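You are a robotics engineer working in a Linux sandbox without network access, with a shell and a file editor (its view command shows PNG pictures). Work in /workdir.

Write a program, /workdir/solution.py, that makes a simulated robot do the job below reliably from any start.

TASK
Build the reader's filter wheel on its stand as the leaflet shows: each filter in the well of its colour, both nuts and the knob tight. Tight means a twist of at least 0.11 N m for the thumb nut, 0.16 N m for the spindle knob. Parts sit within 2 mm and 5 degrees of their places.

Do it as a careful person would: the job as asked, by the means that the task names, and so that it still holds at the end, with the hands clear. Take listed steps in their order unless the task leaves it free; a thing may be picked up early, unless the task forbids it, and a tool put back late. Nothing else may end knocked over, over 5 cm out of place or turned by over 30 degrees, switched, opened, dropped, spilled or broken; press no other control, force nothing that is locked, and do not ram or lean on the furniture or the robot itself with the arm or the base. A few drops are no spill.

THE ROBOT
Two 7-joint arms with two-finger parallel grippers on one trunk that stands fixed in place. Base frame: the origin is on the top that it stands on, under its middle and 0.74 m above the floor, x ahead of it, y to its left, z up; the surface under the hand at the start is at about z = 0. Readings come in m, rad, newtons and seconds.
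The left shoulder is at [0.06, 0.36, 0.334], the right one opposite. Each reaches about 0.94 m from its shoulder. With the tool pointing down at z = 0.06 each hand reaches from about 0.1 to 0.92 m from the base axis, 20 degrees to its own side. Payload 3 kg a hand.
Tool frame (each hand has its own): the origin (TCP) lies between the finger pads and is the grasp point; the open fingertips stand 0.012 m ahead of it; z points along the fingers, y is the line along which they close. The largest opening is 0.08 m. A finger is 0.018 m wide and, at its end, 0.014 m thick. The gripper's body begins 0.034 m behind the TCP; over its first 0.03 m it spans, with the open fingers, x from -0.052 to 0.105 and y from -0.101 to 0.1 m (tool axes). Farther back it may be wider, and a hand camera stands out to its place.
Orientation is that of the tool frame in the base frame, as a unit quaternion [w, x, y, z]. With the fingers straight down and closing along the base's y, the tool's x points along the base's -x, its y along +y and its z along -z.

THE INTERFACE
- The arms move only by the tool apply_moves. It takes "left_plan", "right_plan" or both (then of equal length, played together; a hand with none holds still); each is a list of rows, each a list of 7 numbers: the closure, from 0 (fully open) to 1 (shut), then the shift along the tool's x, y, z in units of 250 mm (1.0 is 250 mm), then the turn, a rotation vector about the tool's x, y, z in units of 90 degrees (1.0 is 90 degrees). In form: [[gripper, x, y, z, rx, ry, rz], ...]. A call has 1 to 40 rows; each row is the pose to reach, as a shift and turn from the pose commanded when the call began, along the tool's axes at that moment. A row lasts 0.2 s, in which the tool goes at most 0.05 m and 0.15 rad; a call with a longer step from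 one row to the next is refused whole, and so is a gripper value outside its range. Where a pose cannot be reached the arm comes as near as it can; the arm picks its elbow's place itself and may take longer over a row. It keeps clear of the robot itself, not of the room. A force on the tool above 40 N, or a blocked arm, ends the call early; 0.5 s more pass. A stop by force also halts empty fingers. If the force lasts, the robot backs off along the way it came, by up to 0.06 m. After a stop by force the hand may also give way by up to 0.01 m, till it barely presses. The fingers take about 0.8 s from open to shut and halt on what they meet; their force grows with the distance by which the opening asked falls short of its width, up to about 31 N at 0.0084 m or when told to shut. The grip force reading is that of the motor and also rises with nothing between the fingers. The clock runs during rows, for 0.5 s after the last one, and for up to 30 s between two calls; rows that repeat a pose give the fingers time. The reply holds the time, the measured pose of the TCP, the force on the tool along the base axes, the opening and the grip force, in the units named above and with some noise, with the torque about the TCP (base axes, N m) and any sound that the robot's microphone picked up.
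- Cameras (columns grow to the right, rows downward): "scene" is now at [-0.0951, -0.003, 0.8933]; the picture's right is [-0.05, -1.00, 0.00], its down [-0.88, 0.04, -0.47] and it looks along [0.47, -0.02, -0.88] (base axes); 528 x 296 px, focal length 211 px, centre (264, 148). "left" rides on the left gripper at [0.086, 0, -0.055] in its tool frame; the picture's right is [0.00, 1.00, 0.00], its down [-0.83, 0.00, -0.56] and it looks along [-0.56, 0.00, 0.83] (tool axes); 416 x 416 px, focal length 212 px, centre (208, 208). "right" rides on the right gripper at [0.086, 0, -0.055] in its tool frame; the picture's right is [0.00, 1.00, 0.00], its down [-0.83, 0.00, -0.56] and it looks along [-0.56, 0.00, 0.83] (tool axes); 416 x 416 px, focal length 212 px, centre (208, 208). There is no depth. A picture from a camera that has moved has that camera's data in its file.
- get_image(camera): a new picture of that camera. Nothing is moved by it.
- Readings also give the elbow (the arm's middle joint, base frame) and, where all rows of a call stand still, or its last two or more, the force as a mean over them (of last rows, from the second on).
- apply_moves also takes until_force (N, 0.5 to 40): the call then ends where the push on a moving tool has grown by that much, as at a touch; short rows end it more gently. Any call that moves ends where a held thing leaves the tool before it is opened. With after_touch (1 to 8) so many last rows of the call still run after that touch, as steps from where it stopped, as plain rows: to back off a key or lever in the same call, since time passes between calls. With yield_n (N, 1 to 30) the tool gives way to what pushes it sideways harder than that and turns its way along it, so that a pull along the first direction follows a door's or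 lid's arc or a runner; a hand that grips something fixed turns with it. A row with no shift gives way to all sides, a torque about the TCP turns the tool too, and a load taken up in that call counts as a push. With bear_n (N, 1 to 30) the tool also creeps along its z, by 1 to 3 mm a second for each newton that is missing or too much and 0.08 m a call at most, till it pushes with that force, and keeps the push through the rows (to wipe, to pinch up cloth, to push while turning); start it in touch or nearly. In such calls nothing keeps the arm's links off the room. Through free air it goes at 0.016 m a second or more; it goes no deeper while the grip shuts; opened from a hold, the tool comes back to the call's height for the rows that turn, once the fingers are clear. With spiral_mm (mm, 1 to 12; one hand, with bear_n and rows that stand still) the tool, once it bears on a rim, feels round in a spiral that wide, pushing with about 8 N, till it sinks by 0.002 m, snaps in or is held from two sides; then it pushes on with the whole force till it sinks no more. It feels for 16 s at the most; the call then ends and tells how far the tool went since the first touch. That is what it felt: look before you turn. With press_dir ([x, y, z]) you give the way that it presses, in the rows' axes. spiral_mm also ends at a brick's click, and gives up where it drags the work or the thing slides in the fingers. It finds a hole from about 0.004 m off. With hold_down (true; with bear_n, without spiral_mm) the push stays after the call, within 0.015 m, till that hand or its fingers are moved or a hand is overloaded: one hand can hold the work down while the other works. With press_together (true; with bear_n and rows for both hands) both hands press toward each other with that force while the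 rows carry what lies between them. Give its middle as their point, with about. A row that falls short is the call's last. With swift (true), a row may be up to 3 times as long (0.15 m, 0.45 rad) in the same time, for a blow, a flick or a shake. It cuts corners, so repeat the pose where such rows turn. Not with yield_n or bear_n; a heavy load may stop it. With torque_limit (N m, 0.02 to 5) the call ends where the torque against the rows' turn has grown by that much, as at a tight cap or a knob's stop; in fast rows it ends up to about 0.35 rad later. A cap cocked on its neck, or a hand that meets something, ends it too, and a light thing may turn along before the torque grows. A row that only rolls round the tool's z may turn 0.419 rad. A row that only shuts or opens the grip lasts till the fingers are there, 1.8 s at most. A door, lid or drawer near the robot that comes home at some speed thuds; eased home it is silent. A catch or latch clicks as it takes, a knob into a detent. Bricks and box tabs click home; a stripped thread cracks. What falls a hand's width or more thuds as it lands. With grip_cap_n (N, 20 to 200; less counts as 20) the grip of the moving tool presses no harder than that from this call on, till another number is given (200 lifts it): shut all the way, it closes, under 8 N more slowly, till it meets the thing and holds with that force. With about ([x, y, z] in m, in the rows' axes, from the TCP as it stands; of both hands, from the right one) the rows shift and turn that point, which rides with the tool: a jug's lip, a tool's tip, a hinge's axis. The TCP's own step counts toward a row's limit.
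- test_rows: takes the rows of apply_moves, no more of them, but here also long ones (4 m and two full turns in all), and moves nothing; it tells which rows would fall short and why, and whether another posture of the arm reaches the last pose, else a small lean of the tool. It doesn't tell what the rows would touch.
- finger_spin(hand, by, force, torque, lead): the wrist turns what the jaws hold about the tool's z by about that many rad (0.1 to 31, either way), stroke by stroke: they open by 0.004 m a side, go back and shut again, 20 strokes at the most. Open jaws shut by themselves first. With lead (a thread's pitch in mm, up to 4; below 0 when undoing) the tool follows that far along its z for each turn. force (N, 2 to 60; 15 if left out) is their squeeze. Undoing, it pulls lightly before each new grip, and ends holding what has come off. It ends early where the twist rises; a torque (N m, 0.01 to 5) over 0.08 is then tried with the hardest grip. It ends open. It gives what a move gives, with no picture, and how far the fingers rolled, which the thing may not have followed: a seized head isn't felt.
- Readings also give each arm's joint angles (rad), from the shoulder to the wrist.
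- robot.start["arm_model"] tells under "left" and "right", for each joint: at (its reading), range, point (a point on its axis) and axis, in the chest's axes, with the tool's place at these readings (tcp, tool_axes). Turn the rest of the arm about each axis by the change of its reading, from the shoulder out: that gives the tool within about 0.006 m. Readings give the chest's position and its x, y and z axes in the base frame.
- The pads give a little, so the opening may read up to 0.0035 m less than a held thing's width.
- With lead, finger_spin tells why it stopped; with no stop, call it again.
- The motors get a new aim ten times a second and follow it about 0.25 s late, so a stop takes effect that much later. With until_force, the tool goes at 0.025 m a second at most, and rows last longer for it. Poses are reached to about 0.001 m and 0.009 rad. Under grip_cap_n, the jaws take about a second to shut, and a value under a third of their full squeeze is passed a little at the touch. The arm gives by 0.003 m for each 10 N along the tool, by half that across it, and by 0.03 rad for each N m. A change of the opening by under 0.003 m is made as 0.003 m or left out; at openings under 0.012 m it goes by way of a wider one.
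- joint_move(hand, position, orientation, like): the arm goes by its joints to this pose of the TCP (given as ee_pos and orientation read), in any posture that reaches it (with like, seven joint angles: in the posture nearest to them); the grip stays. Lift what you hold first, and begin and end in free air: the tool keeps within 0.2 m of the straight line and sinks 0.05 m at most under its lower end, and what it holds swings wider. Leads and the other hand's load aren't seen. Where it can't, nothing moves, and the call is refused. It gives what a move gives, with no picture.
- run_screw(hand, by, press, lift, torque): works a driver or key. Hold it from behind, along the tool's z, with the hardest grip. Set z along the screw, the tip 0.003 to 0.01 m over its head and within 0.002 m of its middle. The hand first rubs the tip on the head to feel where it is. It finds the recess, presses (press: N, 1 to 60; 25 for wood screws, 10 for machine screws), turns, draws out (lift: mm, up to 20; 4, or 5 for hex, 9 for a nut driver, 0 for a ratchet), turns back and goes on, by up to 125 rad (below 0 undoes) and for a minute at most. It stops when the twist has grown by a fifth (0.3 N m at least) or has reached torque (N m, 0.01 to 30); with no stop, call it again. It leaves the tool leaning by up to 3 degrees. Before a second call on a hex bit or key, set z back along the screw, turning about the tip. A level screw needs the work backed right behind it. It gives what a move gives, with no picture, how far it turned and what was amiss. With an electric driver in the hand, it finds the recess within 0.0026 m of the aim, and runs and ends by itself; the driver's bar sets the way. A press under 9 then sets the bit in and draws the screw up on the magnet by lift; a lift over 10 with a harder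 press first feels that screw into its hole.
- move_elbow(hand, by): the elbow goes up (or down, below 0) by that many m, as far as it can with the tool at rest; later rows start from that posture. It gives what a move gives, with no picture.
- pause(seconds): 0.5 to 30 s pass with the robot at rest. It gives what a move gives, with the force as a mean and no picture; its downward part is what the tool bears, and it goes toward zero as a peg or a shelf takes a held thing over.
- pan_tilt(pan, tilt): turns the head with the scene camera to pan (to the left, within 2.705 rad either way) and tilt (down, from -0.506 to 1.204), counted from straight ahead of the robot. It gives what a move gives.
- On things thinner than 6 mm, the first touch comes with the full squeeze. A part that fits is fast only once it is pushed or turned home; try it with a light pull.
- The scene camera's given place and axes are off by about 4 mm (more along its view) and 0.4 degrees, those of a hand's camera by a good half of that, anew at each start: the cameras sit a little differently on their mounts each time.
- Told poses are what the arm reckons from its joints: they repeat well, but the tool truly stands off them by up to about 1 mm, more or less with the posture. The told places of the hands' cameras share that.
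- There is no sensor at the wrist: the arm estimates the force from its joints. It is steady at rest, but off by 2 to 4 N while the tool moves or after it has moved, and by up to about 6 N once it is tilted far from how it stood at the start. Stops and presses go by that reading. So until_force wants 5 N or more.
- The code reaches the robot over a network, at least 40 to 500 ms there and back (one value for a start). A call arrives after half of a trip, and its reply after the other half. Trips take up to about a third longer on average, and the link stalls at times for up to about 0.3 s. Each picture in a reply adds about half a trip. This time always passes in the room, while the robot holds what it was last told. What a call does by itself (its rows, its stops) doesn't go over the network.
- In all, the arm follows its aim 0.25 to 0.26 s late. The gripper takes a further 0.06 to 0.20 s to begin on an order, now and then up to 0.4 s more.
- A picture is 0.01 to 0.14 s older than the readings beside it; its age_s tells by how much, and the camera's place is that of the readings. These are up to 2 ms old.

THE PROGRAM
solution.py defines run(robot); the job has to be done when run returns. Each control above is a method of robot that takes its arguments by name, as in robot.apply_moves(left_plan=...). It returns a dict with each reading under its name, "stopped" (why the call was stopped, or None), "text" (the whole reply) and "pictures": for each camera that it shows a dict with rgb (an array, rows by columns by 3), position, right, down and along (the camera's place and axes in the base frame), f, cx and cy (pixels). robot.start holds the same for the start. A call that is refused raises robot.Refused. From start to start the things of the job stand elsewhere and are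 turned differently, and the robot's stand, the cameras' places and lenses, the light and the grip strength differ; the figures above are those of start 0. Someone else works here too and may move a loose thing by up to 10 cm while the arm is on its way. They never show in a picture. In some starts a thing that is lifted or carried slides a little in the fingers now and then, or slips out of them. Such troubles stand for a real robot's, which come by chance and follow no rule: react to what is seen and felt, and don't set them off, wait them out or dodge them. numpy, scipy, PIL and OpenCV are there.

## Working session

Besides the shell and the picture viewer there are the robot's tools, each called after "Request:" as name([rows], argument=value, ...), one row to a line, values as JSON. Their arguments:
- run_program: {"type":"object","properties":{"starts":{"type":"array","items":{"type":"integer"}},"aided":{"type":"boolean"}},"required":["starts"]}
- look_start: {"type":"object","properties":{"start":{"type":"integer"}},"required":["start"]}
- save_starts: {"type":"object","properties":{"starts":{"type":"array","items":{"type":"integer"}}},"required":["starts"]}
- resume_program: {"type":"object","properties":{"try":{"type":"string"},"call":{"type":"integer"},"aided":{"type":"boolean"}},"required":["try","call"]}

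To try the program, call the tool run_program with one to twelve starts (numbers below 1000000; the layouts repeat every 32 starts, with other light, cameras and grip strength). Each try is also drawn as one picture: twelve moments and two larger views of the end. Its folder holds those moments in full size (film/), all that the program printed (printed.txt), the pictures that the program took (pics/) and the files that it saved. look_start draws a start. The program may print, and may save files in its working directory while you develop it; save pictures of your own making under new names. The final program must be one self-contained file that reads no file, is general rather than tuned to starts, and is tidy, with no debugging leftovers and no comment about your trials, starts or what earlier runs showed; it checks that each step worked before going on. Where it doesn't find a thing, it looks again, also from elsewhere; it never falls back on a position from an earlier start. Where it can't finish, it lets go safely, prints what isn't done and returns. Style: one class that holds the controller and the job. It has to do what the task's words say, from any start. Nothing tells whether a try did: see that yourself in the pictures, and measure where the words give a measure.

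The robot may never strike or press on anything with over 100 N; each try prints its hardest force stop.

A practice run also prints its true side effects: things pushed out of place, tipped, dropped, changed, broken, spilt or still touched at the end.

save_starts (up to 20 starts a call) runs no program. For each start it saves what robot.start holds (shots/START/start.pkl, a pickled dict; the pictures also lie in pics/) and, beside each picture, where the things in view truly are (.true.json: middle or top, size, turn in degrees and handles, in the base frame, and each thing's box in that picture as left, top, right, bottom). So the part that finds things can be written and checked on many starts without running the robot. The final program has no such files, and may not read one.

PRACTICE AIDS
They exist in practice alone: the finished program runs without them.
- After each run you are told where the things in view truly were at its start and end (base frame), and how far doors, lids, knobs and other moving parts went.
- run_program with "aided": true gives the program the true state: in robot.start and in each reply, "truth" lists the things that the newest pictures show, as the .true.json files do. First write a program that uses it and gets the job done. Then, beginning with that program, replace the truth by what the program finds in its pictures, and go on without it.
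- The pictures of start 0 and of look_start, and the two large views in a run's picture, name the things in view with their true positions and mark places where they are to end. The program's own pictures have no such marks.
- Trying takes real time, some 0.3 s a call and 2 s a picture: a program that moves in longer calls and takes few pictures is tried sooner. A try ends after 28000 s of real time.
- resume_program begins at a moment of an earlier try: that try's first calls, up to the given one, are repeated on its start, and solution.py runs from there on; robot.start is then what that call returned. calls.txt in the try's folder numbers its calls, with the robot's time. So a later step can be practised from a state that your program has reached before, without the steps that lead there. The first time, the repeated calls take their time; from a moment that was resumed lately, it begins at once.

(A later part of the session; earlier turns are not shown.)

```bash
cd /workdir && cat src/e_job.py
```

```text
    # ---------------------------------------------------------------- handling

    def grips(self, step):
        """For each hand the upright tool poses, in the part's frame, with which it gets a step's part into its seat."""
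        part, seat = PARTS[step.kind], self.assembly() @ step.seat
        tools = [pointing_down(0, 0, part.grip, yaw) for yaw in YAWS]
        grips = {}
        for hand in SIDES:
            ways = self.rank(hand, [seat @ tool for tool in tools], part.width + 4, dearest=AWKWARD + 5)
            yaws = np.array([yaw_of(inv(seat) @ way.tool) for way in ways])
            grips[hand] = [tool for tool in tools if (abs(wrap(yaws - yaw_of(tool), 2 * np.pi / part.ways)) < 0.01).any()]
        return grips

    def reach_for(self, step, pose, opening):
        """Bring a hand over a part and return the tool's pose for the grip: if it can be, one that suits the seat."""
        part = PARTS[step.kind]
        suited = {hand: [pose @ tool for tool in tools] for hand, tools in self.grips(step).items()}
        others = [pose @ pointing_down(0, 0, part.grip, yaw) for yaw in YAWS]
        others += [pose @ drawn_back(pointing_down(0, 0, part.top - 7, yaw, lean), max(part.top - 4, 18.5))
                   for yaw in YAWS for lean in (-0.5, -0.35, -0.2, 0.2, 0.35, 0.5, 0.65, 0.8)]
        for choices, dearest in ((suited, AWKWARD), (dict.fromkeys(SIDES, others), 99)):
            tool = self.go_over(choices, opening, dearest=dearest)
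            if tool is not None:
                return tool
        raise Setback("no hand gets at it")

    def pick(self, step):
        """Take a step's part, looking again on the way down in case it has been moved."""
        thing, part = self.find(step), PARTS[step.kind]
        self.forget(thing)
        opening = part.width + (14 if thing.pose[2, 3] < 20 else 6)
        tool = self.reach_for(step, thing.pose, opening)
        self.opening[self.hand] = opening
        kinds = [kind for kind in PARTS if (kind in DISCS) == (step.kind in DISCS)]
        for height in (TRAVEL_HEIGHT, thing.pose[2, 3] + part.top + 28, None):
            if height is None:
                self.feel(tool, stride=5)
            elif height < TRAVEL_HEIGHT:
                self.move(drawn_back(tool, height))
            view = self.look(self.hand)
            seen = self.sight(view, kinds if height else [step.kind], thing.pose, height != TRAVEL_HEIGHT)
            if seen.score < 0.35 or gap(seen.pose, thing.pose) > (7 if height else 3):
                self.scan(view)
                raise Setback("it is not where it was")
            seen.tint = max(seen.tint, thing.tint, key=abs)
            if seen.kind != step.kind or step.colour not in (None, colour_of(seen.tint)):
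                self.note(seen)
                raise Setback("from nearby it is another part")
            tool[:2, 3] += seen.pose[:2, 3] - thing.pose[:2, 3]
            thing = seen
            if height == TRAVEL_HEIGHT:
                self.scan(view)
                self.forget(thing)
                if clearance(placed_balls(tool[None], hand_balls(opening)), self.obstacles()) < 0.5:
                    self.note(thing)
                    raise Setback("something is in the way")
        if abs(self.pose(self.hand)[2, 3] - tool[2, 3]) > 2:
            self.note(thing)
            raise Setback("the fingers met something")
        grasp = inv(self.pose(self.hand)) @ thing.pose
        grasp[1, 3] = 0
        self.grip(0)
        if abs(self.width(self.hand) - part.width + 1) > 2.5:
            self.grip(opening)
            raise Setback("the fingers did not get it")
        if part.pitch and thing.pose[2, 3] > 20:
            self.unscrew(part)
        self.held = SimpleNamespace(step=step, kind=step.kind, tint=thing.tint, grasp=grasp)
        self.rise()

    def carry_over(self, place, ways):
        """Bring the held part over a pose, in one of so many turns. Returns the pose so turned, or None."""
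        tools = [place @ frame(yaw=k * 2 * np.pi / ways) @ inv(self.held.grasp) for k in range(ways)]
        tool = self.go_over({self.hand: tools}, PARTS[self.held.kind].width + 4)
        return None if tool is None else tool @ self.held.grasp

    def release(self):
        """Let go of the held part and go up. Returns a sighting of where it was left."""
        held, self.held = self.held, None
        pose = self.pose(self.hand) @ held.grasp
        self.grip(PARTS[held.kind].width + 4.5)
        self.rise()
        return SimpleNamespace(kind=held.kind, pose=frame(*pose[:3, 3], yaw_of(pose)), tint=held.tint, trust=1)

    def set_down(self):
        """Put the held part on a free spot of the bench from which it is easily taken to its seat."""
        part, grips = PARTS[self.held.kind], self.grips(self.held.step)
        spots = np.array([(x, y, 10, part.radius) for x in range(180, 540, 30) for y in range(-480, 481, 30)])
        free = clearance(spots[:, None], self.obstacles())
        cost = norm(spots[:, :2] - self.pose(self.hand)[:2, 3], axis=1) + 10 * np.maximum(35 - free, 0)
        for x, y, *_ in spots[free > 8][cost[free > 8].argsort()]:
            if not any(self.rank(hand, [frame(x, y) @ tool for tool in tools[::2]], part.width + 14, dearest=EASY)
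                       for hand, tools in grips.items()):
                continue
            spot = self.carry_over(frame(x, y), 12)
            if spot is not None:
                tool = spot @ inv(self.held.grasp)
                self.move(drawn_back(tool, tool[2, 3] + 20))
                self.feel(tool)
                thing = self.release()
                thing.pose[2, 3] = 0
                self.note(thing)
                return
        raise Failure("there is no free spot to put the part down")

    # ---------------------------------------------------------------- assembling

    def assembly(self):
        return self.stands[self.hand] @ frame(yaw=self.wheel_play)

    def measure_assembly(self, view, screens):
        """The assembly's pose as this picture shows it, past some cylinders that hide it."""
        pose = self.assembly()
        shape = self.fitted(frame()) if self.done else SHAPES["stand"]
        shape = shape._replace(solids=shape.solids + SPINDLE * bool(self.done), screens=moved(screens, inv(pose)))
        return self.fit([view], shape, pose, (0.3, 0.3, 0, 0, 0, 0.01 if self.done else 0.001))

    def measure_grasp(self, view):
        """The held part's pose in the tool's frame as the picture shows it; it must not have slid."""
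        kind, expected = self.held.kind, view.tool @ self.held.grasp
        leeway = (2, 2, 1, 0.02, 0.02, 0.03) if kind in DISCS else (2, 2, 0, 0, 0, 0)
        pose = self.fit([view], SHAPES[kind], expected, leeway, reach=4)
        slide = difference(expected, pose)
        if self.match(view, SHAPES[kind], pose)[0] < 0.35 or norm(slide[:3]) > 3 or norm(slide[3:5]) > 0.03:
            raise Setback("it has slid in the fingers")
        return inv(view.tool) @ pose

    def insert(self, tool):
        """Lower the held part until the tool is at its pose, feeling for the way in where it catches."""
        wiggle = np.outer(np.sin(np.arange(1, 25) * np.pi / 6) * np.linspace(0.02, 0.06, 24), (0, 0, 0, 0, 0, 1))
        self.feel(frame(z=-0.5) @ tool)
        for changes, options in 2 * [(np.zeros((3, 6)), {"spiral_mm": 3}), (wiggle, {})]:
            if self.pose(self.hand)[2, 3] < tool[2, 3] + 1.2:
                return
            self.play(changes, bear_n=8, **options)
            here = self.pose(self.hand)
            self.feel(frame(z=tool[2, 3] - here[2, 3] - 0.5) @ here)
        if self.pose(self.hand)[2, 3] > tool[2, 3] + 1.2:
            raise Setback("it does not go in")

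    def screw_home(self, part):
        """Run the held part down its thread with long strokes of the wrist, then tighten it."""
        hand, sign = self.hand, SIGNS[self.hand][6]
        first, last = (LOWEST[6] + 0.35, HIGHEST[6] - 0.35)[::int(sign)]

        def roll(angle):
            count = int(abs(angle) / 0.4) + 1
            return np.outer(np.arange(1, count + 1) / count, (0, 0, 0, 0, 0, angle))

        rest, bottom = (THREAD_TURNS - 0.3) * 2 * np.pi, self.pose(hand)[2, 3] - THREAD_TURNS * part.pitch
        while True:
            angle = min(rest, max(sign * (last - self.joints(hand)[6]), 0.1))
            rest -= angle
            lead = (0, 0, part.pitch * angle / (2 * np.pi), 0, 0, 0)
            if self.play(np.vstack([lead, roll(angle) + lead]), torque_limit=0.4) or rest < 0.1:
                break
            back = roll(-min(rest + 2.5, abs(self.joints(hand)[6] - first)))
            self.play(np.vstack([np.zeros(6), back, back[-1]]), [part.width + 8] * (len(back) + 1) + [0])
        return self.tighten(part, bottom)

    def tighten(self, part, bottom):
        """Turn on until a fresh grip meets the twist at once. Past the bottom, where fingers slip, ask for less."""
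        slips = 0
        for _ in range(9):
            past = self.pose(self.hand)[2, 3] < bottom - 0.5
            reply = self.call("finger_spin", hand=self.hand, by=8, force=30, lead=0.01 if past else part.pitch,
                              torque=part.torque * (1.13 if slips > 1 else 1.3))
            if "rose to the torque" not in reply["text"]:
                slips += past
            elif float(reply["fingers rolled"]) < 0.3:
                return True
        return False

    def unscrew(self, part):
        """Take a part that has gone on badly off its thread again."""
        for _ in range(3):
            self.call("finger_spin", hand=self.hand, by=-20, force=30, lead=-part.pitch)
            if self.width(self.hand) < part.width + 2:
                return
        raise Failure("it does not come off its thread again")

    def check_seat(self, step, thing):
        """Look whether the part that was let go sits in its place; if not, it counts as loose again."""
        view = self.look(self.hand)
        shape = SHAPES[step.kind]
        if step.kind == "wheel":
            assembly = frame(z=-28) @ self.fit([view], shape, self.assembly() @ step.seat, (0.3, 0.3, 0, 0, 0, 0.03))
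        else:
            assembly = self.measure_assembly(view, moved(shape.solids, thing.pose))
        seat = assembly @ step.seat
        shape = shape._replace(screens=self.fitted(inv(step.seat)).solids)
        heights = np.arange(-2, 20, 0.5)
        scores = self.match(view, shape, seat, np.outer(heights, (0, 0, 1)))
        if scores.max() < 0.3:
            self.scan(view)
            raise Setback("it is not in its place")
        if heights[scores.argmax()] > 1.5:
            thing.pose = frame(z=heights[scores.argmax()]) @ seat
            self.note(thing)
            raise Setback("it sits too high")
        self.wheel_play = difference(self.stands[self.hand], assembly)[5]

    def mount(self, step):
        """Put the held part in its seat."""
        part = PARTS[step.kind]
        if self.held.grasp[2, 2] > -0.997:
            raise Setback("it has to be taken again with an upright hand")
        start = frame(z=part.pitch * THREAD_TURNS) @ step.seat
        seat = self.carry_over(self.assembly() @ start, part.ways)
        if seat is None:
            raise Setback("the hand does not get it to its seat")
        above = frame(z=part.entry + 6 - start[2, 3])
        self.move(above @ seat @ inv(self.held.grasp))
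        view = self.look(self.hand)
        self.held.grasp = self.measure_grasp(view)
        screens = moved(SHAPES[step.kind].solids, view.tool @ self.held.grasp)
        tool = self.measure_assembly(view, screens) @ inv(self.assembly()) @ seat @ inv(self.held.grasp)
        self.move(frame(z=-3) @ above @ tool)
        self.insert(tool)
        fast = not part.pitch or self.screw_home(part)
        thing = self.release()
        self.check_seat(step, thing)
        if not fast:
            self.note(thing)
            raise Setback("it does not get tight")

    # ---------------------------------------------------------------- the job

    def recover(self):
        """Get the hand up and empty."""
        try:
            self.rise()
            if self.held:
                self.set_down()
        except Setback as setback:
            print(f"Making way: {setback}.")

    def persist(self, name, action):
        """Do something, beginning again after each setback."""
        for attempt in range(ATTEMPTS):
            try:
                return action(attempt)
            except Setback as setback:
                print(f"{name}: {setback}; trying again.")
                self.recover()
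        raise Failure(f"{name} failed {ATTEMPTS} times")

    def prepare(self, attempt):
        for self.hand in SIDES:
            self.rise(370)
        for self.hand in sorted(SIDES, key=lambda hand: SIDES[hand] * self.pose(hand)[1, 3]):
            self.park()
        self.survey(pan=0.25 * (0, 1, -1)[attempt % 3])

    def assemble(self, step):
        if not self.held:
            self.pick(step)
        self.mount(step)
        self.done.append(step)

    def build(self):
        try:
            self.persist("survey", self.prepare)
            for step in STEPS:
                self.persist(step.name, lambda _: self.assemble(step))
            print("The filter wheel is built.")
        except (Failure, self.robot.Refused) as failure:
            print(f"Stopped: {failure}. Not done: {', '.join(step.name for step in STEPS[len(self.done):])}.")
        try:
            self.recover()
            self.park()
        except (Setback, Failure, self.robot.Refused) as failure:
            print(f"The {self.hand} hand is not parked: {failure}.")


def run(robot):
    Builder(robot).build()
```

```bash
cd /workdir && cat dev/dbg.py dev/lg.sh dev/mk.py dev/off2.py dev/u2.py; ls runs/017_start6 runs/017_start5
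```

```text
import pickle, time
np.set_printoptions(precision=2, suppress=True, linewidth=170)
KIND={'filter wheel':'wheel','retaining plate':'plate','optical filter':'filter','thumb nut':'nut','drive pulley':'pulley','spindle knob':'knob'}
class Debug(Builder):
    def __init__(s, robot):
        super().__init__(robot); s.shots=[]; s.n=0; s.tag=''; s.file=open('shots.pkl','wb')
    def say(s,*a): print(f"[{s.n} {s.state['t']:.0f}]",*a,flush=True)
    def call(s, control, **k):
        try: r=super().call(control, **k)
        except s.robot.Refused as e: s.say('REFUSED',control,s.joints(s.hand),[np.round(b,2) for a,b in k.items() if a in('like','position')],e); raise
        s.n+=1; h=s.hand
        if control=='get_image': s.raw=r['pictures'][k['camera']]
        if control=='joint_move':
            e=s.joints(h)-k['like']
            if abs(e).max()>.4: s.say('   posture off',e)
        if control=='test_rows' and 'fall short' in r['text']: s.say('   test',s.pose(h)[:3,3],f'yaw {yaw_of(s.pose(h)):.2f}',s.joints(h),s.joints(OTHER[h]),r['text'][:170])
        opts={a:b for a,b in k.items() if 'plan' not in a}
        if control=='finger_spin' or control=='apply_moves' and (opts or r['stopped']) or control=='joint_move' and r['stopped']:
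            s.say('    ',control,opts,s.pose(h)[:3,3],'F',r[h+'_force'],'T',r[h+'_wrist_torque'][2],'w',r[h+'_grip_width'],r.get('fingers rolled',''),'|',r['stopped'] or '', r['text'][:200].split('\n')[0] if 'spiral_mm' in opts else '')
        if 'microphone' in r.get('text','') or r.get('sound'): s.say('   sound',[l for l in r['text'].split('\n') if 'microphone' in l or 'sound' in l])
        return r
    def look(s,camera):
        v=super().look(camera); p=dict(s.raw); p['rgb']=cv2.imencode('.png',np.asarray(p['rgb']))[1]
        p.update(cam=camera,n=s.n,name=sys_caller(),tag=s.tag,truth=s.state.get('truth'),state={k:x for k,x in s.state.items() if k not in('pictures','truth','arm_model','text')},
                 memory=pickle.dumps({k:getattr(s,k) for k in ('opening','hand','mounts','balance','stands','wheel_play','room','floors','loose')}|{'held':s.held and SimpleNamespace(**vars(s.held)|{'step':None})}),done=len(s.done))
        pickle.dump(p,s.file); s.file.flush(); return v
    def assemble(s,step):
        s.tag=step.name; s.say('==',step.name); return super().assemble(step)
    def survey(s,pan):
        super().survey(pan); s.say('stands',[(S[:2,3],round(yaw_of(S),4)) for S in s.stands.values()],[difference(np.eye(4),m)*[1,1,1,1e3,1e3,1e3] for m in s.mounts.values()][1:])
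        s.say('map',*[f"{colour_of(t.tint) if t.kind=='filter' else t.kind}({t.pose[0,3]:.0f},{t.pose[1,3]:.0f}):{t.score:.2f}" for t in s.loose])
    def reach_for(s,*a):
        tool=super().reach_for(*a); s.say('  reach',s.hand,tool[:3,3],f'yaw {yaw_of(tool):.2f} lean {np.arccos(min(1,-tool[2,2])):.2f}',s.joints(s.hand)); return tool
    def sight(s,view,*a):
        t=super().sight(view,*a)
        if sys_caller()=='pick': s.say('    sight',t.kind,colour_of(t.tint),f'{abs(t.tint):.2f}/{np.degrees(np.angle(t.tint)):.0f}',t.pose[:2,3],f'yaw {np.degrees(yaw_of(t.pose)):.1f} score {t.score:.2f}','tcp',view.tool[:3,3])
        return t
    def measure_grasp(s,view):
        e=view.tool@s.held.grasp; S=SHAPES[s.held.kind]; d=s.held.kind in DISCS
        out=[]
        for lee in ((2,2,0,0,0,.03*d),(2,2,2,.05,.05,.03*d)):
            p=s.fit([view],S,e,lee,reach=4); D=difference(e,p); R=s.held.grasp[:3,:3]; out+=[R@D[:3],np.degrees(R@D[3:]),round(float(s.match(view,S,p)[0]),2)]
        s.say('    grasp',s.held.grasp[:3,3],'w',s.width(s.hand),*out)
        return super().measure_grasp(view)
    def measure_assembly(s,view,screens):
        p=super().measure_assembly(view,screens); s.say('    assembly',difference(s.stands[s.hand],p)[[0,1,5]]*[1,1,57.3]); return p
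    def insert(s,tool):
        s.say('    insert',tool[:3,3],'now',difference(tool,s.pose(s.hand))*[1,1,1,1e3,1e3,1e3])
        super().insert(tool)
    def match(s,view,shape,pose,shifts=((0,0,0),),blur=0.0):
        r=super().match(view,shape,pose,shifts,blur)
        if sys_caller()=='check_seat': s.say('    seat',np.asarray(shifts)[r.argmax()],round(float(r.max()),2))
        return r
def sys_caller():
    import sys
    return sys._getframe(2).f_code.co_name
def run(robot):
    Debug(robot).build()
#!/bin/bash
sed -e 's/stopped in row \([0-9]*\) ([a-z]* hand): the force on the tool changed.*/TOUCH\1/' -e 's/stopped in row \([0-9]*\) ([a-z]* hand): the torque grew.*/TORQUE\1/' -e 's/; the commanded pose.*//' -e 's/apply_moves //' -e 's/  */ /g' -e "s/'until_force': 15/uf/" -e 's/00000000000[0-9]*//' -e 's/99999999999[0-9]*//' runs/$1/printed.txt | cut -c1-${2:-200}
import sys
src=''.join(open(f'/workdir/src/{n}.py').read() for n in ('a_head','b_arm','c_vision','d_find','e_job'))
if __name__=='__main__':
    for extra in sys.argv[1:]: src+='\n\n'+open(f'/workdir/dev/{extra}.py').read()
    compile(src,'solution.py','exec'); open('/workdir/solution.py','w').write(src); print(len(src.splitlines()),'lines')
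import sys,pickle,glob,time; sys.path.insert(0,'/workdir'); sys.path.insert(0,'/workdir/dev')
import mk; exec(mk.src)
from tl import sheet
import tl
np.set_printoptions(precision=2,suppress=True,linewidth=170)
def pics(r): return pickle.load(open(f'runs/{r}/pics.pkl','rb'))
def overlay(s,v,items,sc=3,crop=True,gain=1.5,mask=False):
    im=np.clip(v.rgb*gain,0,255)
    if mask: im[v.free==0]+=(40,0,0)
    im=cv2.resize(np.clip(im,0,255).astype(np.uint8),None,fx=sc,fy=sc,interpolation=cv2.INTER_CUBIC); U=[]
    for shape,pose in items:
        uv=(s.edges_at(v,shape,pose)[1]+0.5)*sc-0.5; U.append(uv)
        for u in uv:
            if abs(u).max()<9999: cv2.circle(im,(int(round(u[0])),int(round(u[1]))),1,(0,255,0),-1)
    if crop:
        U=np.vstack(U); a=np.maximum(U.min(0)-25,0).astype(int); b=(U.max(0)+25).astype(int); im=im[a[1]:b[1],a[0]:b[0]]
    return im[::-1,::-1] if v.camera!='scene' else im
def alltruth(P):
    out={}
    for p in P:
        for t in p['truth'] or []: out[(t['name'],round(t['centre'][0],2),round(t['centre'][1],2))]=t
    return list(out.values())
STARTS=(1,2,3,4,5,6,7,8,9,11,13,14)
KIND={'filter wheel':'wheel','retaining plate':'plate','optical filter':'filter','thumb nut':'nut','drive pulley':'pulley','spindle knob':'knob'}
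class Fake:
    """Kinematic stand-in for the robot."""
    class Refused(Exception): pass
    def __init__(s): s.start={}; s.log=[]; [s.set(h,Builder.nearest_posture(h,PARKED[h]),s.start) for h in SIDES]
    def set(s,h,q,d,w=80):
        T=forward(h,q)[0][0]; x=Rotation.from_matrix(T[:3,:3]).as_quat()
        d.update({h+'_joint angles':list(q),h+'_ee_pos':T[:3,3]/1000,h+'_orientation':[x[3],*x[:3]],h+'_grip_width':w/1000,'stopped':None,'text':''}); return d
    def joint_move(s,hand,position,orientation,like): s.log.append((hand,np.array(position)*1000,np.array(like))); return s.set(hand,np.array(like),{})
    def test_rows(s,**k): return {'text':'ok'}
    def pan_tilt(s,**k): return {}
    def get_image(s,camera): return {'pictures':{camera:s.p}}
class Off(Builder):
    def __init__(s,P=None): super().__init__(Fake()); s.P=P
    def load(s,p):
        s.robot.p=p; h=p['cam']
        if h in SIDES:
            x=Rotation.from_matrix(p['pose'][1]).as_quat(); s.state.update({h+'_ee_pos':p['pose'][0],h+'_orientation':[x[3],*x[:3]],h+'_grip_width':p.get('width',80)/1000})
        v=Builder.look(s,h); v.truth=p.get('truth'); v.name=p['name']; return v
    def look(s,c): return s.load(s.P[0])
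    def look_from(s,hands,x,y,z,yaw):
        k=[i for i,p in enumerate(s.P) if p['cam']==hands[0] and p['name']==('survey' if z==220 else 'stand')]
        if not k: return None
        return s.load(s.P.pop(k[0]))
def shots(r):
    f=open(f'runs/{r}/shots.pkl','rb'); out=[]
    while True:
        try: out.append(pickle.load(f))
        except Exception: return out
def replay(p):
    s=Off(); s.__dict__.update(pickle.loads(p['memory'])); s.state.update(p['state']); s.done=STEPS[:p['done']]
    s.robot.p=dict(p,rgb=cv2.imdecode(p['rgb'],-1)); v=Builder.look(s,p['cam']); v.truth=p['truth']; v.name=p['name']; return s,v
def box(x0,x1,y0,y1,z0,z1):
    L=[]
    for z in (z0,z1): L+=[(x0,y0,z,x1,y0,z),(x1,y0,z,x1,y1,z),(x1,y1,z,x0,y1,z),(x0,y1,z,x0,y0,z)]
    return L+[(x,y,z0,x,y,z1) for x in (x0,x1) for y in (y0,y1)]
exec(open('dev/off2.py').read())
import os
def layout(st):
    T=tl.truth(st)
    if os.path.exists(f'runs/012_start{st}'): T=alltruth(pics(f'012_start{st}'))
    return T
def setup(st):
    T=layout(st); s=Off(); g=lambda n:[t for t in T if t['name']==n][0]; c=lambda n:np.array(g(n)['centre'])*1000
    S=frame(*c('filter holder')[:2]+(25,225),0,np.pi); s.stands={h:S for h in SIDES}
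    s.furnish(S,frame(*c('leaflet')[:2],0,np.radians(g('leaflet')['yaw']+90))@frame(-92.5),frame(*c('filter holder')[:2]),5)
    s.loose=[SimpleNamespace(kind=KIND[t['name']],pose=frame(*np.array(t['centre'][:2])*1000,0,np.radians(t['yaw']-90)),tint=0j,trust=1) for t in T if t['name'] in KIND]
    return s
def simulate(s,verbose=True):
    bad=0
    s.check_hold=lambda:None; s.play=lambda *a,**k:None
    for step in STEPS:
        th=[t for t in s.loose if t.kind==step.kind]
        if not th: print('   none',step.name); s.done.append(step); continue
        th=th[0]; op=PARTS[th.kind].width+14
        for rnd in range(4):
            s.loose=[t for t in s.loose if t is not th]; n=len(s.robot.log); t1=time.time()
            try: tool=s.reach_for(step,th.pose,op)
            except Setback as e: print('  FAIL',step.name,th.pose[:2,3],e); bad+=1; break
            q=s.joints(s.hand); lean=np.arccos(min(1,-tool[2,2])); n1=len(s.robot.log)
            cl=clearance(placed_balls(tool[None],hand_balls(op)),s.obstacles())[0]
            s.held=SimpleNamespace(step=step,kind=th.kind,grasp=inv(tool)@th.pose,tint=0j)
            seat=None if lean>.01 else s.carry_over(s.assembly()@frame(z=PARTS[th.kind].pitch*6)@step.seat,PARTS[th.kind].ways)
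            head=('   ' if rnd==0 else '     again ')+f'{step.name} {th.pose[:2,3].round()} {s.hand} yaw {yaw_of(tool):.2f} lean {lean:.2f} cl {cl:.1f} {q} moves {n1-n}'
            if seat is None:
                try: s.set_down()
                except Failure as e: print('  FAILDOWN',head,e); bad+=1; break
                th=s.loose[-1]
                if verbose: print(head,len(s.robot.log)-n1,'down at',th.pose[:2,3].round(),s.joints(s.hand),f'{time.time()-t1:.1f}s')
                continue
            t2=seat@inv(s.held.grasp); cl2=clearance(placed_balls(t2[None],hand_balls(PARTS[th.kind].width+4)),s.obstacles())[0]
            q2=s.joints(s.hand)
            if verbose and (twist(q)>2 or twist(q2)>2 or n1-n>3 or len(s.robot.log)-n1>2 or cl<6): print(head,len(s.robot.log)-n1,f'rel {np.degrees(wrap(yaw_of(t2)-yaw_of(s.assembly()@step.seat),np.pi)):.0f} cl {cl2:.1f}',q2)
            break
        else: print('  LOOP',step.name); bad+=1
        s.held=None; s.done.append(step)
    return bad
if __name__=='__main__':
  for st in map(int,sys.argv[1:]):
    if not any(t['name']=='filter holder' for t in layout(st)): continue
    s=setup(st); t0=time.time(); print('start',st,s.stands['left'][:2,3]); simulate(s)
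    print('   ',round(time.time()-t0,1),'s',len(s.robot.log),'moves',''.join(l[0][0] for l in s.robot.log))
runs/017_start5:
calls.txt
film
film.png
pics
printed.txt
shots.pkl
solution.py

runs/017_start6:
calls.txt
film
film.png
pics
printed.txt
shots.pkl
solution.py
```

```bash
cd /workdir && grep -n "test\|Setback\|trying" runs/017_start6/printed.txt | cut -c1-420 | sed -n 1,50p
```

```text
39:[97 153]    test [ 241.2 -318.6  129.6] yaw -2.10 [ 0.66  0.78  0.68  1.78 -0.34  0.52 -0.68] [-0.02 -0.55 -0.    2.51 -0.01  1.18 -0.03] left hand would fall short: row 4, 5 (row 4: the arm would meet the robot's body; short by 0.012 m and 0.0 rad; no clear posture reaches the last pose from here; it does 
40:[99 155]    test [ 240.9 -319.   130. ] yaw -2.09 [ 0.98  0.66  0.33  1.79  0.14  0.5  -0.98] [-0.02 -0.55 -0.    2.51 -0.01  1.18 -0.03] left hand would fall short: row 4, 5 (row 4: the arm would meet the robot's body; short by 0.01 m and 0.0 rad; no clear posture reaches the last pose from here; it does w
41:[101 156]    test [ 231.5 -335.8  129.6] yaw -2.09 [ 0.67  0.89  0.77  1.61 -0.61  0.78 -0.47] [-0.02 -0.55 -0.    2.51 -0.01  1.18 -0.03] left hand would fall short: row 2, 3, 4, 5 (row 2: the arm would meet the robot's body; short by 0.025 m and 0.0 rad; no clear posture reaches the last pose from here; it
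42:[103 158]    test [ 252.6 -299.2  130.4] yaw -2.09 [ 0.63  0.71  0.66  1.92  0.    0.33 -1.  ] [-0.02 -0.55 -0.    2.51 -0.01  1.18 -0.03] left hand would fall short: row 5 (row 5: the arm would meet the robot's body; short by 0.006 m and 0.0 rad; no clear posture reaches the last pose from here; it does wit
48:violet filter: it has to be taken again with an upright hand; trying again.
68:white filter: it has to be taken again with an upright hand; trying again.
101:orange filter: it has to be taken again with an upright hand; trying again.
135:green filter: it has to be taken again with an upright hand; trying again.
187:[334 512]    test [ 121.7 -191.5  129.5] yaw -2.36 [ 0.46  0.5   0.93  2.38  0.21  0.2  -1.29] [-0.02 -0.55 -0.    2.51 -0.    1.18 -0.03] left hand would fall short: row 5 (row 5: the arm would meet the robot's body; short by 0.015 m and 0.0 rad; no clear posture reaches the last pose from here; it does wit
188:[336 514]    test [ 105.4 -206.9  130.2] yaw -2.36 [ 0.58  0.5   0.83  2.3  -0.2   0.31 -0.86] [-0.02 -0.55 -0.    2.51 -0.    1.18 -0.03] left hand would fall short: row 3, 4, 5 (row 3: the arm would meet the robot's body; short by 0.006 m and 0.0 rad; no clear posture reaches the last pose from here; it do
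189:[338 515]    test [ 121.2 -191.7  130.1] yaw -2.36 [ 0.37  0.56  0.98  2.39 -0.06  0.19 -1.08] [-0.02 -0.55 -0.    2.51 -0.    1.18 -0.03] left hand would fall short: row 5 (row 5: the arm would meet the robot's body; short by 0.014 m and 0.0 rad; no clear posture reaches the last pose from here; it does wit
190:[340 516]    test [ 105.1 -206.8  129.8] yaw -2.36 [ 0.51  0.54  0.89  2.29 -0.34  0.33 -0.76] [-0.02 -0.55 -0.    2.51 -0.    1.18 -0.03] left hand would fall short: row 3, 4, 5 (row 3: the arm would meet the robot's body; short by 0.007 m and 0.0 rad; no clear posture reaches the last pose from here; it do
191:[342 519]    test [  85.8 -195.4  129.7] yaw -1.83 [ 0.6   0.47  0.8   2.35 -0.84  0.2   0.27] [-0.02 -0.55 -0.    2.51 -0.    1.18 -0.03] left hand would fall short: row 4, 5 (row 4: the arm would meet the robot's body; short by 0.013 m and 0.0 rad; no clear posture reaches the last pose from here; it does 
192:[344 521]    test [ 107.  -180.5  130. ] yaw -2.09 [ 0.43  0.51  0.89  2.47 -0.41  0.01 -0.48] [-0.02 -0.55 -0.    2.51 -0.    1.18 -0.03] left hand would fall short: row 5 (row 5: the arm would meet the robot's body; short by 0.009 m and 0.0 rad; no clear posture reaches the last pose from here; it does wit
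193:[346 522]    test [ 107.2 -180.6  130.5] yaw -2.09 [ 0.51  0.46  0.9   2.49  0.08 -0.01 -0.88] [-0.02 -0.55 -0.    2.51 -0.    1.18 -0.03] left hand would fall short: row 5 (row 5: the arm would meet the robot's body; short by 0.01 m and 0.0 rad; no clear posture reaches the last pose from here; it does with
194:[349 528]    test [ 112.1 -216.2  129.9] yaw 0.52 [0.9  0.42 0.54 2.2  0.26 0.47 1.68] [-0.02 -0.55 -0.    2.51 -0.    1.18 -0.03] left hand would fall short: row 2, 3, 4, 5 (row 2: the arm would meet the robot's body; short by 0.019 m and 0.0 rad; no clear posture reaches the last pose from here; it
195:[352 534]    test [ 136.9 -129.1  130.3] yaw 1.05 [-0.4   0.51  1.48  2.66 -0.35  1.31  0.48] [-0.02 -0.55 -0.    2.51 -0.    1.18 -0.02] right hand would fall short: row 5 (row 5: the arm would meet the robot's body; short by 0.007 m and 0.0 rad; no clear posture reaches the last pose from here; it does wi
197:[356 542]    test [ 163.7 -149.4  130. ] yaw 0.79 [0.12 0.58 1.15 2.44 0.99 0.26 0.96] [-0.03 -0.55  0.    2.51  0.    1.18 -0.03] left hand would fall short: row 5 (row 5: the arm would meet the robot's body; short by 0.007 m and 0.0 rad; no clear posture reaches the last pose from here; it does wit
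198:[358 544]    test [ 107.4 -180.6  130.2] yaw 1.04 [0.94 0.33 0.6  2.39 1.02 0.12 1.52] [-0.03 -0.55  0.    2.51  0.    1.18 -0.03] left hand would fall short: row 4, 5 (row 4: the arm would meet the robot's body; short by 0.027 m and 0.0 rad; no clear posture reaches the last pose from here; it does 
204:thumb nut 2: the fingers did not get it; trying again.
206:[376 576]    test [ 119.1 -202.6  129.7] yaw -2.36 [ 0.46  0.54  0.92  2.35  0.08  0.2  -1.18] [-0.03 -0.55  0.    2.51  0.    1.18 -0.02] left hand would fall short: row 4, 5 (row 4: the arm would meet the robot's body; short by 0.02 m and 0.0 rad; no clear posture reaches the last pose from here)
207:[378 577]    test [ 119.6 -203.4  129.7] yaw -2.36 [ 0.67  0.44  0.76  2.32  0.53  0.25 -1.51] [-0.03 -0.55  0.    2.51  0.    1.18 -0.02] left hand would fall short: row 4, 5 (row 4: the arm would meet the robot's body; short by 0.019 m and 0.0 rad; no clear posture reaches the last pose from here; it does 
208:[380 578]    test [ 120.1 -203.4  130.4] yaw -2.35 [ 0.78  0.4   0.67  2.31  0.66  0.28 -1.6 ] [-0.03 -0.55  0.    2.51  0.    1.18 -0.02] left hand would fall short: row 4, 5 (row 4: the arm would meet the robot's body; short by 0.019 m and 0.0 rad; no clear posture reaches the last pose from here; it does 
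209:[382 580]    test [ 105.4 -192.1  129.8] yaw -2.10 [ 0.48  0.52  0.87  2.44 -0.37  0.02 -0.52] [-0.03 -0.55  0.    2.51  0.    1.18 -0.02] left hand would fall short: row 4, 5 (row 4: the arm would meet the robot's body; short by 0.011 m and 0.0 rad; no clear posture reaches the last pose from here; it does 
210:[384 584]    test [ 138.2 -184.3  130.2] yaw 0.79 [0.26 0.62 1.08 2.41 0.4  0.14 1.57] [-0.03 -0.55  0.    2.51  0.    1.18 -0.02] left hand would fall short: row 4, 5 (row 4: the arm would meet the robot's body; short by 0.02 m and 0.0 rad; no clear posture reaches the last pose from here; it does w
211:[386 586]    test [ 130.  -216.8  129.7] yaw 0.52 [0.51 0.57 0.87 2.21 0.15 0.43 1.65] [-0.03 -0.55  0.    2.51  0.    1.18 -0.02] left hand would fall short: row 3, 4, 5 (row 3: the arm would meet the robot's body; short by 0.012 m and 0.0 rad; no clear posture reaches the last pose from here)
212:[389 590]    test [  94.  -211.4  130.1] yaw -2.10 [ 0.26  0.85  1.14  2.23 -1.16  0.51  0.09] [-0.03 -0.55  0.    2.51  0.    1.18 -0.02] left hand would fall short: row 2, 3, 4, 5 (row 2: the arm would meet the robot's body; short by 0.007 m and 0.0 rad; no clear posture reaches the last pose from here; it
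213:[392 594]    test [ 129.6 -216.8  129.9] yaw -2.62 [ 0.8   0.45  0.59  2.19  0.53  0.48 -1.75] [-0.03 -0.55  0.    2.51  0.    1.18 -0.02] left hand would fall short: row 3, 4, 5 (row 3: the arm would meet the robot's body; short by 0.012 m and 0.0 rad; no clear posture reaches the last pose from here)
214:[395 600]    test [ 181.7 -187.   130. ] yaw 0.52 [ 0.02  0.92  1.15  2.26 -0.03  0.46  1.54] [-0.03 -0.55  0.    2.51  0.    1.18 -0.02] left hand would fall short: row 5 (row 5: the arm would meet the robot's body; short by 0.035 m and 0.0 rad; no clear posture reaches the last pose from here; it does wit
215:thumb nut 2: no hand gets at it; trying again.
217:[400 612]    test [ 119.8 -202.6  129.9] yaw -2.36 [ 0.46  0.54  0.92  2.35  0.08  0.2  -1.17] [-0.03 -0.55  0.    2.51  0.    1.18 -0.02] left hand would fall short: row 4, 5 (row 4: the arm would meet the robot's body; short by 0.021 m and 0.0 rad; no clear posture reaches the last pose from here)
218:[402 613]    test [ 119.7 -203.1  130.3] yaw -2.36 [ 0.63  0.45  0.8   2.33  0.47  0.23 -1.47] [-0.03 -0.55  0.    2.51  0.    1.18 -0.02] left hand would fall short: row 4, 5 (row 4: the arm would meet the robot's body; short by 0.019 m and 0.0 rad; no clear posture reaches the last pose from here; it does 
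219:[404 614]    test [ 119.6 -202.9  130.4] yaw -2.36 [ 0.75  0.41  0.69  2.32  0.63  0.27 -1.58] [-0.03 -0.55  0.    2.51  0.    1.18 -0.02] left hand would fall short: row 4, 5 (row 4: the arm would meet the robot's body; short by 0.02 m and 0.0 rad; no clear posture reaches the last pose from here; it does w
220:[406 616]    test [ 105.2 -192.2  130.3] yaw -2.09 [ 0.49  0.51  0.86  2.44 -0.35  0.01 -0.53] [-0.03 -0.55  0.    2.51  0.    1.18 -0.02] left hand would fall short: row 4, 5 (row 4: the arm would meet the robot's body; short by 0.011 m and 0.0 rad; no clear posture reaches the last pose from here; it does 
221:[408 618]    test [  94.6 -211.6  129.3] yaw -2.10 [ 0.51  0.57  0.89  2.29 -0.67  0.28 -0.21] [-0.03 -0.55  0.    2.51  0.    1.18 -0.02] left hand would fall short: row 2, 3, 4, 5 (row 2: the arm would meet the robot's body; short by 0.007 m and 0.0 rad; no clear posture reaches the last pose from here; it
222:[411 622]    test [ 152.7 -203.4  129.7] yaw 0.52 [ 0.2   0.78  1.08  2.25 -0.05  0.41  1.68] [-0.03 -0.55  0.    2.51  0.    1.18 -0.02] left hand would fall short: row 4, 5 (row 4: the arm would meet the robot's body; short by 0.019 m and 0.0 rad; no clear posture reaches the last pose from here)
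223:[414 626]    test [  88.2 -186.   130.6] yaw -1.83 [ 0.71  0.44  0.58  2.37 -1.23 -0.05  0.6 ] [-0.03 -0.55  0.    2.51  0.    1.18 -0.02] left hand would fall short: row 5 (row 5: the arm would meet the robot's body; short by 0.027 m and 0.0 rad; no clear posture reaches the last pose from here; it does wit
224:[418 633]    test [ 135.1 -140.6  129.8] yaw 1.04 [-0.47  0.63  1.51  2.69 -0.45  1.34  0.57] [-0.02 -0.55 -0.    2.51  0.    1.18 -0.02] right hand would fall short: row 5 (row 5: the arm would meet the robot's body; short by 0.025 m and 0.0 rad; no clear posture reaches the last pose from here; it does wi
225:[422 640]    test [ 182.3 -187.1  130.2] yaw 0.53 [ 0.02  0.91  1.15  2.26 -0.03  0.46  1.54] [-0.03 -0.55  0.    2.51  0.    1.18 -0.03] left hand would fall short: row 5 (row 5: the arm would meet the robot's body; short by 0.035 m and 0.0 rad; no clear posture reaches the last pose from here; it does wit
226:thumb nut 2: no hand gets at it; trying again.
228:[427 651]    test [ 119.9 -203.   129.8] yaw -2.36 [ 0.46  0.55  0.93  2.35  0.06  0.2  -1.16] [-0.03 -0.55  0.    2.51  0.    1.18 -0.03] left hand would fall short: row 4, 5 (row 4: the arm would meet the robot's body; short by 0.02 m and 0.0 rad; no clear posture reaches the last pose from here; it does w
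229:[429 653]    test [ 119.9 -203.1  130.2] yaw -2.36 [ 0.64  0.45  0.79  2.33  0.46  0.24 -1.45] [-0.03 -0.55  0.    2.51  0.    1.18 -0.03] left hand would fall short: row 4, 5 (row 4: the arm would meet the robot's body; short by 0.02 m and 0.0 rad; no clear posture reaches the last pose from here; it does w
230:[431 654]    test [ 119.7 -202.9  130.1] yaw -2.36 [ 0.78  0.4   0.67  2.31  0.64  0.28 -1.58] [-0.03 -0.55  0.    2.51  0.    1.18 -0.03] left hand would fall short: row 4, 5 (row 4: the arm would meet the robot's body; short by 0.02 m and 0.0 rad; no clear posture reaches the last pose from here; it does w
231:[433 656]    test [ 105.8 -192.7  130.2] yaw -2.10 [ 0.48  0.52  0.87  2.44 -0.38  0.02 -0.51] [-0.03 -0.55  0.    2.51  0.    1.18 -0.03] left hand would fall short: row 4, 5 (row 4: the arm would meet the robot's body; short by 0.009 m and 0.0 rad; no clear posture reaches the last pose from here; it does 
232:[435 658]    test [  94.4 -212.1  130.2] yaw -2.10 [ 0.51  0.57  0.89  2.29 -0.68  0.29 -0.2 ] [-0.03 -0.55  0.    2.51  0.    1.18 -0.03] left hand would fall short: row 2, 3, 4, 5 (row 2: the arm would meet the robot's body; short by 0.007 m and 0.0 rad; no clear posture reaches the last pose from here; it
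233:[438 662]    test [ 153.1 -203.7  129.9] yaw 0.53 [ 0.19  0.78  1.08  2.25 -0.05  0.41  1.68] [-0.03 -0.55  0.    2.51  0.    1.18 -0.03] left hand would fall short: row 4, 5 (row 4: the arm would meet the robot's body; short by 0.02 m and 0.0 rad; no clear posture reaches the last pose from here)
234:[441 666]    test [  90.8 -186.2  130.4] yaw -1.83 [ 0.69  0.45  0.61  2.37 -1.21 -0.04  0.58] [-0.03 -0.55  0.    2.51  0.    1.18 -0.03] left hand would fall short: row 5 (row 5: the arm would meet the robot's body; short by 0.027 m and 0.0 rad; no clear posture reaches the last pose from here; it does wit
235:[445 673]    test [ 135.3 -141.2  130.5] yaw 1.04 [-0.47  0.62  1.51  2.69 -0.45  1.34  0.57] [-0.02 -0.55 -0.01  2.51 -0.    1.18 -0.02] right hand would fall short: row 5 (row 5: the arm would meet the robot's body; short by 0.024 m and 0.0 rad; no clear posture reaches the last pose from here; it does wi
236:[449 682]    test [ 182.4 -187.4  129.9] yaw 0.52 [ 0.02  0.92  1.15  2.26 -0.03  0.46  1.54] [-0.03 -0.55  0.    2.51  0.    1.18 -0.03] left hand would fall short: row 5 (row 5: the arm would meet the robot's body; short by 0.033 m and 0.0 rad; no clear posture reaches the last pose from here; it does wit
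237:thumb nut 2: no hand gets at it; trying again.
```

```bash
cd /workdir && dev/lg.sh 017_start6 230 | sed -n '1,4p;38,50p;180,206p'
```

```text
[39 58] stands [(array([279.85, -4.61]), np.float64(3.1414)), (array([281.14, -4.49]), np.float64(-3.1413))] [array([-0.88, -1.32, -1.65, -5.07, 0.12, 0.3 ]), array([-0.13, 3.05, 1.21, -1.34, 1.1 , 3.1 ])]
[39 58] map violet(219,-357):0.74 green(310,-429):0.75 white(358,-343):0.93 knob(439,-289):0.82 yellow(442,-173):0.89 nut(76,-239):0.69 blue(354,-181):0.92 pulley(376,-244):0.94 nut(402,-112):0.92 wheel(144,203):0.69 orange(93,-60
[39 58] == wheel
[42 87] reach right [143.72 203.46 30. ] yaw 2.30 lean 0.00 [ 1.37 0.37 0.05 2.15 -0.03 0.63 -0.86]
[95 149] == violet filter
[97 153] test [ 241.2 -318.6 129.6] yaw -2.10 [ 0.66 0.78 0.68 1.78 -0.34 0.52 -0.68] [-0.02 -0.55 -0. 2.51 -0.01 1.18 -0.03] left hand would fall short: row 4, 5 (row 4: the arm would meet the robot's body; short by 0.012 m and 0
[99 155] test [ 240.9 -319. 130. ] yaw -2.09 [ 0.98 0.66 0.33 1.79 0.14 0.5 -0.98] [-0.02 -0.55 -0. 2.51 -0.01 1.18 -0.03] left hand would fall short: row 4, 5 (row 4: the arm would meet the robot's body; short by 0.01 m and 0.0 r
[101 156] test [ 231.5 -335.8 129.6] yaw -2.09 [ 0.67 0.89 0.77 1.61 -0.61 0.78 -0.47] [-0.02 -0.55 -0. 2.51 -0.01 1.18 -0.03] left hand would fall short: row 2, 3, 4, 5 (row 2: the arm would meet the robot's body; short by 0.025 
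[103 158] test [ 252.6 -299.2 130.4] yaw -2.09 [ 0.63 0.71 0.66 1.92 0. 0.33 -1. ] [-0.02 -0.55 -0. 2.51 -0.01 1.18 -0.03] left hand would fall short: row 5 (row 5: the arm would meet the robot's body; short by 0.006 m and 0.0 rad
[105 160] reach left [ 220.48 -355.82 18.5 ] yaw -2.36 lean 0.20 [ 0.74 0.87 0.69 1.55 -0.46 0.81 -0.84]
[106 160] sight filter violet 0.21/-92 [ 219.83 -357.72] yaw 0.0 score 0.89 tcp [ 236.8 -340.1 129.9]
[108 162] sight filter violet 0.19/-85 [ 220.43 -357.54] yaw -0.0 score 0.85 tcp [ 224.1 -351.8 41.6]
[109 164] {uf} [ 222.2 -356.1 18.8] F [0.8, -0.2, 1.0] T -0.04 w 0.0393 | 
[110 164] sight filter violet 0.19/-89 [ 220.58 -357.34] yaw 0.0 score 0.72 tcp [ 222.2 -356.1 18.8]
violet filter: it has to be taken again with an upright hand; trying again.
[116 175] {uf} [ 359.3 -178.1 19.1] F [0.2, -0.4, 2.2] T 0.14 w 0.0234 | 
[118 178] == violet filter
[325 466] {'torque_limit': 0.4} [279.6 -68.6 64.5] F [-0.5, 0.2, 2.0] T -0.04 w 0.0189 | 
[327 473] {'torque_limit': 0.4} [279.6 -68.2 64.1] F [-0.2, 0.0, 0.6] T 0.04 w 0.0189 | 
[328 495] finger_spin {'hand': 'left', 'by': 8, 'force': 30, 'lead': 0.01, 'torque': 0.143} [278.8 -68.3 63. ] F [0.0, 0.3, 1.4] T 0.05 w 0.0297 1.641 | the twist at the wrist rose to the torque asked for 
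[329 506] finger_spin {'hand': 'left', 'by': 8, 'force': 30, 'lead': 0.01, 'torque': 0.143} [278. -68.5 62.9] F [0.4, 0.7, 0.2] T 0.07 w 0.0297 0.035 | the twist at the wrist rose to the torque asked for 
[332 509] assembly [ 0.18 -0.11 -0.12]
[332 509] seat [0. 0. 1.] 0.72
[332 509] == thumb nut 2
[334 512] test [ 121.7 -191.5 129.5] yaw -2.36 [ 0.46 0.5 0.93 2.38 0.21 0.2 -1.29] [-0.02 -0.55 -0. 2.51 -0. 1.18 -0.03] left hand would fall short: row 5 (row 5: the arm would meet the robot's body; short by 0.015 m and 0.0 rad;
[336 514] test [ 105.4 -206.9 130.2] yaw -2.36 [ 0.58 0.5 0.83 2.3 -0.2 0.31 -0.86] [-0.02 -0.55 -0. 2.51 -0. 1.18 -0.03] left hand would fall short: row 3, 4, 5 (row 3: the arm would meet the robot's body; short by 0.006 m and 0.
[338 515] test [ 121.2 -191.7 130.1] yaw -2.36 [ 0.37 0.56 0.98 2.39 -0.06 0.19 -1.08] [-0.02 -0.55 -0. 2.51 -0. 1.18 -0.03] left hand would fall short: row 5 (row 5: the arm would meet the robot's body; short by 0.014 m and 0.0 r
[340 516] test [ 105.1 -206.8 129.8] yaw -2.36 [ 0.51 0.54 0.89 2.29 -0.34 0.33 -0.76] [-0.02 -0.55 -0. 2.51 -0. 1.18 -0.03] left hand would fall short: row 3, 4, 5 (row 3: the arm would meet the robot's body; short by 0.007 m and
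[342 519] test [ 85.8 -195.4 129.7] yaw -1.83 [ 0.6 0.47 0.8 2.35 -0.84 0.2 0.27] [-0.02 -0.55 -0. 2.51 -0. 1.18 -0.03] left hand would fall short: row 4, 5 (row 4: the arm would meet the robot's body; short by 0.013 m and 0.0 rad
[344 521] test [ 107. -180.5 130. ] yaw -2.09 [ 0.43 0.51 0.89 2.47 -0.41 0.01 -0.48] [-0.02 -0.55 -0. 2.51 -0. 1.18 -0.03] left hand would fall short: row 5 (row 5: the arm would meet the robot's body; short by 0.009 m and 0.0 ra
[346 522] test [ 107.2 -180.6 130.5] yaw -2.09 [ 0.51 0.46 0.9 2.49 0.08 -0.01 -0.88] [-0.02 -0.55 -0. 2.51 -0. 1.18 -0.03] left hand would fall short: row 5 (row 5: the arm would meet the robot's body; short by 0.01 m and 0.0 rad
[349 528] test [ 112.1 -216.2 129.9] yaw 0.52 [0.9 0.42 0.54 2.2 0.26 0.47 1.68] [-0.02 -0.55 -0. 2.51 -0. 1.18 -0.03] left hand would fall short: row 2, 3, 4, 5 (row 2: the arm would meet the robot's body; short by 0.019 m and 0.
[352 534] test [ 136.9 -129.1 130.3] yaw 1.05 [-0.4 0.51 1.48 2.66 -0.35 1.31 0.48] [-0.02 -0.55 -0. 2.51 -0. 1.18 -0.02] right hand would fall short: row 5 (row 5: the arm would meet the robot's body; short by 0.007 m and 0.0 rad
[354 539] REFUSED joint_move [ 0.4 -0.45 -0.12 2.61 -0.02 1.49 0.32] [array([ 0.11, -0.22, 0.13]), array([ 1.5 , 0.37, -0.05, 2.17, 0.67, 0.56, 1.4 ])] it found no way there; nothing moved
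[356 542] test [ 163.7 -149.4 130. ] yaw 0.79 [0.12 0.58 1.15 2.44 0.99 0.26 0.96] [-0.03 -0.55 0. 2.51 0. 1.18 -0.03] left hand would fall short: row 5 (row 5: the arm would meet the robot's body; short by 0.007 m and 0.0 rad; no
[358 544] test [ 107.4 -180.6 130.2] yaw 1.04 [0.94 0.33 0.6 2.39 1.02 0.12 1.52] [-0.03 -0.55 0. 2.51 0. 1.18 -0.03] left hand would fall short: row 4, 5 (row 4: the arm would meet the robot's body; short by 0.027 m and 0.0 rad; 
[362 552] reach right [ 73.81 -227. 18.5 ] yaw 1.57 lean 0.80 [-0.09 1.38 1.49 2.55 -0.92 1.88 0.9 ]
[363 552] sight nut white 0.00/0 [ 73.93 -238.99] yaw 0.0 score 0.85 tcp [ 73.3 -112.2 129.6]
[365 555] sight nut white 0.00/0 [ 73.91 -239. ] yaw -0.0 score 0.97 tcp [ 74.4 -203.3 42.9]
[366 557] {uf} [ 74.1 -226.1 20. ] F [-1.3, -1.0, -1.2] T 0.14 w 0.0345 | 
[367 557] sight nut white 0.00/0 [ 73.95 -239.21] yaw -0.0 score 0.95 tcp [ 74.1 -226.1 20. ]
thumb nut 2: the fingers did not get it; trying again.
[370 562] == thumb nut 2
[376 576] test [ 119.1 -202.6 129.7] yaw -2.36 [ 0.46 0.54 0.92 2.35 0.08 0.2 -1.18] [-0.03 -0.55 0. 2.51 0. 1.18 -0.02] left hand would fall short: row 4, 5 (row 4: the arm would meet the robot's body; short by 0.02 m and 0.0 rad
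```

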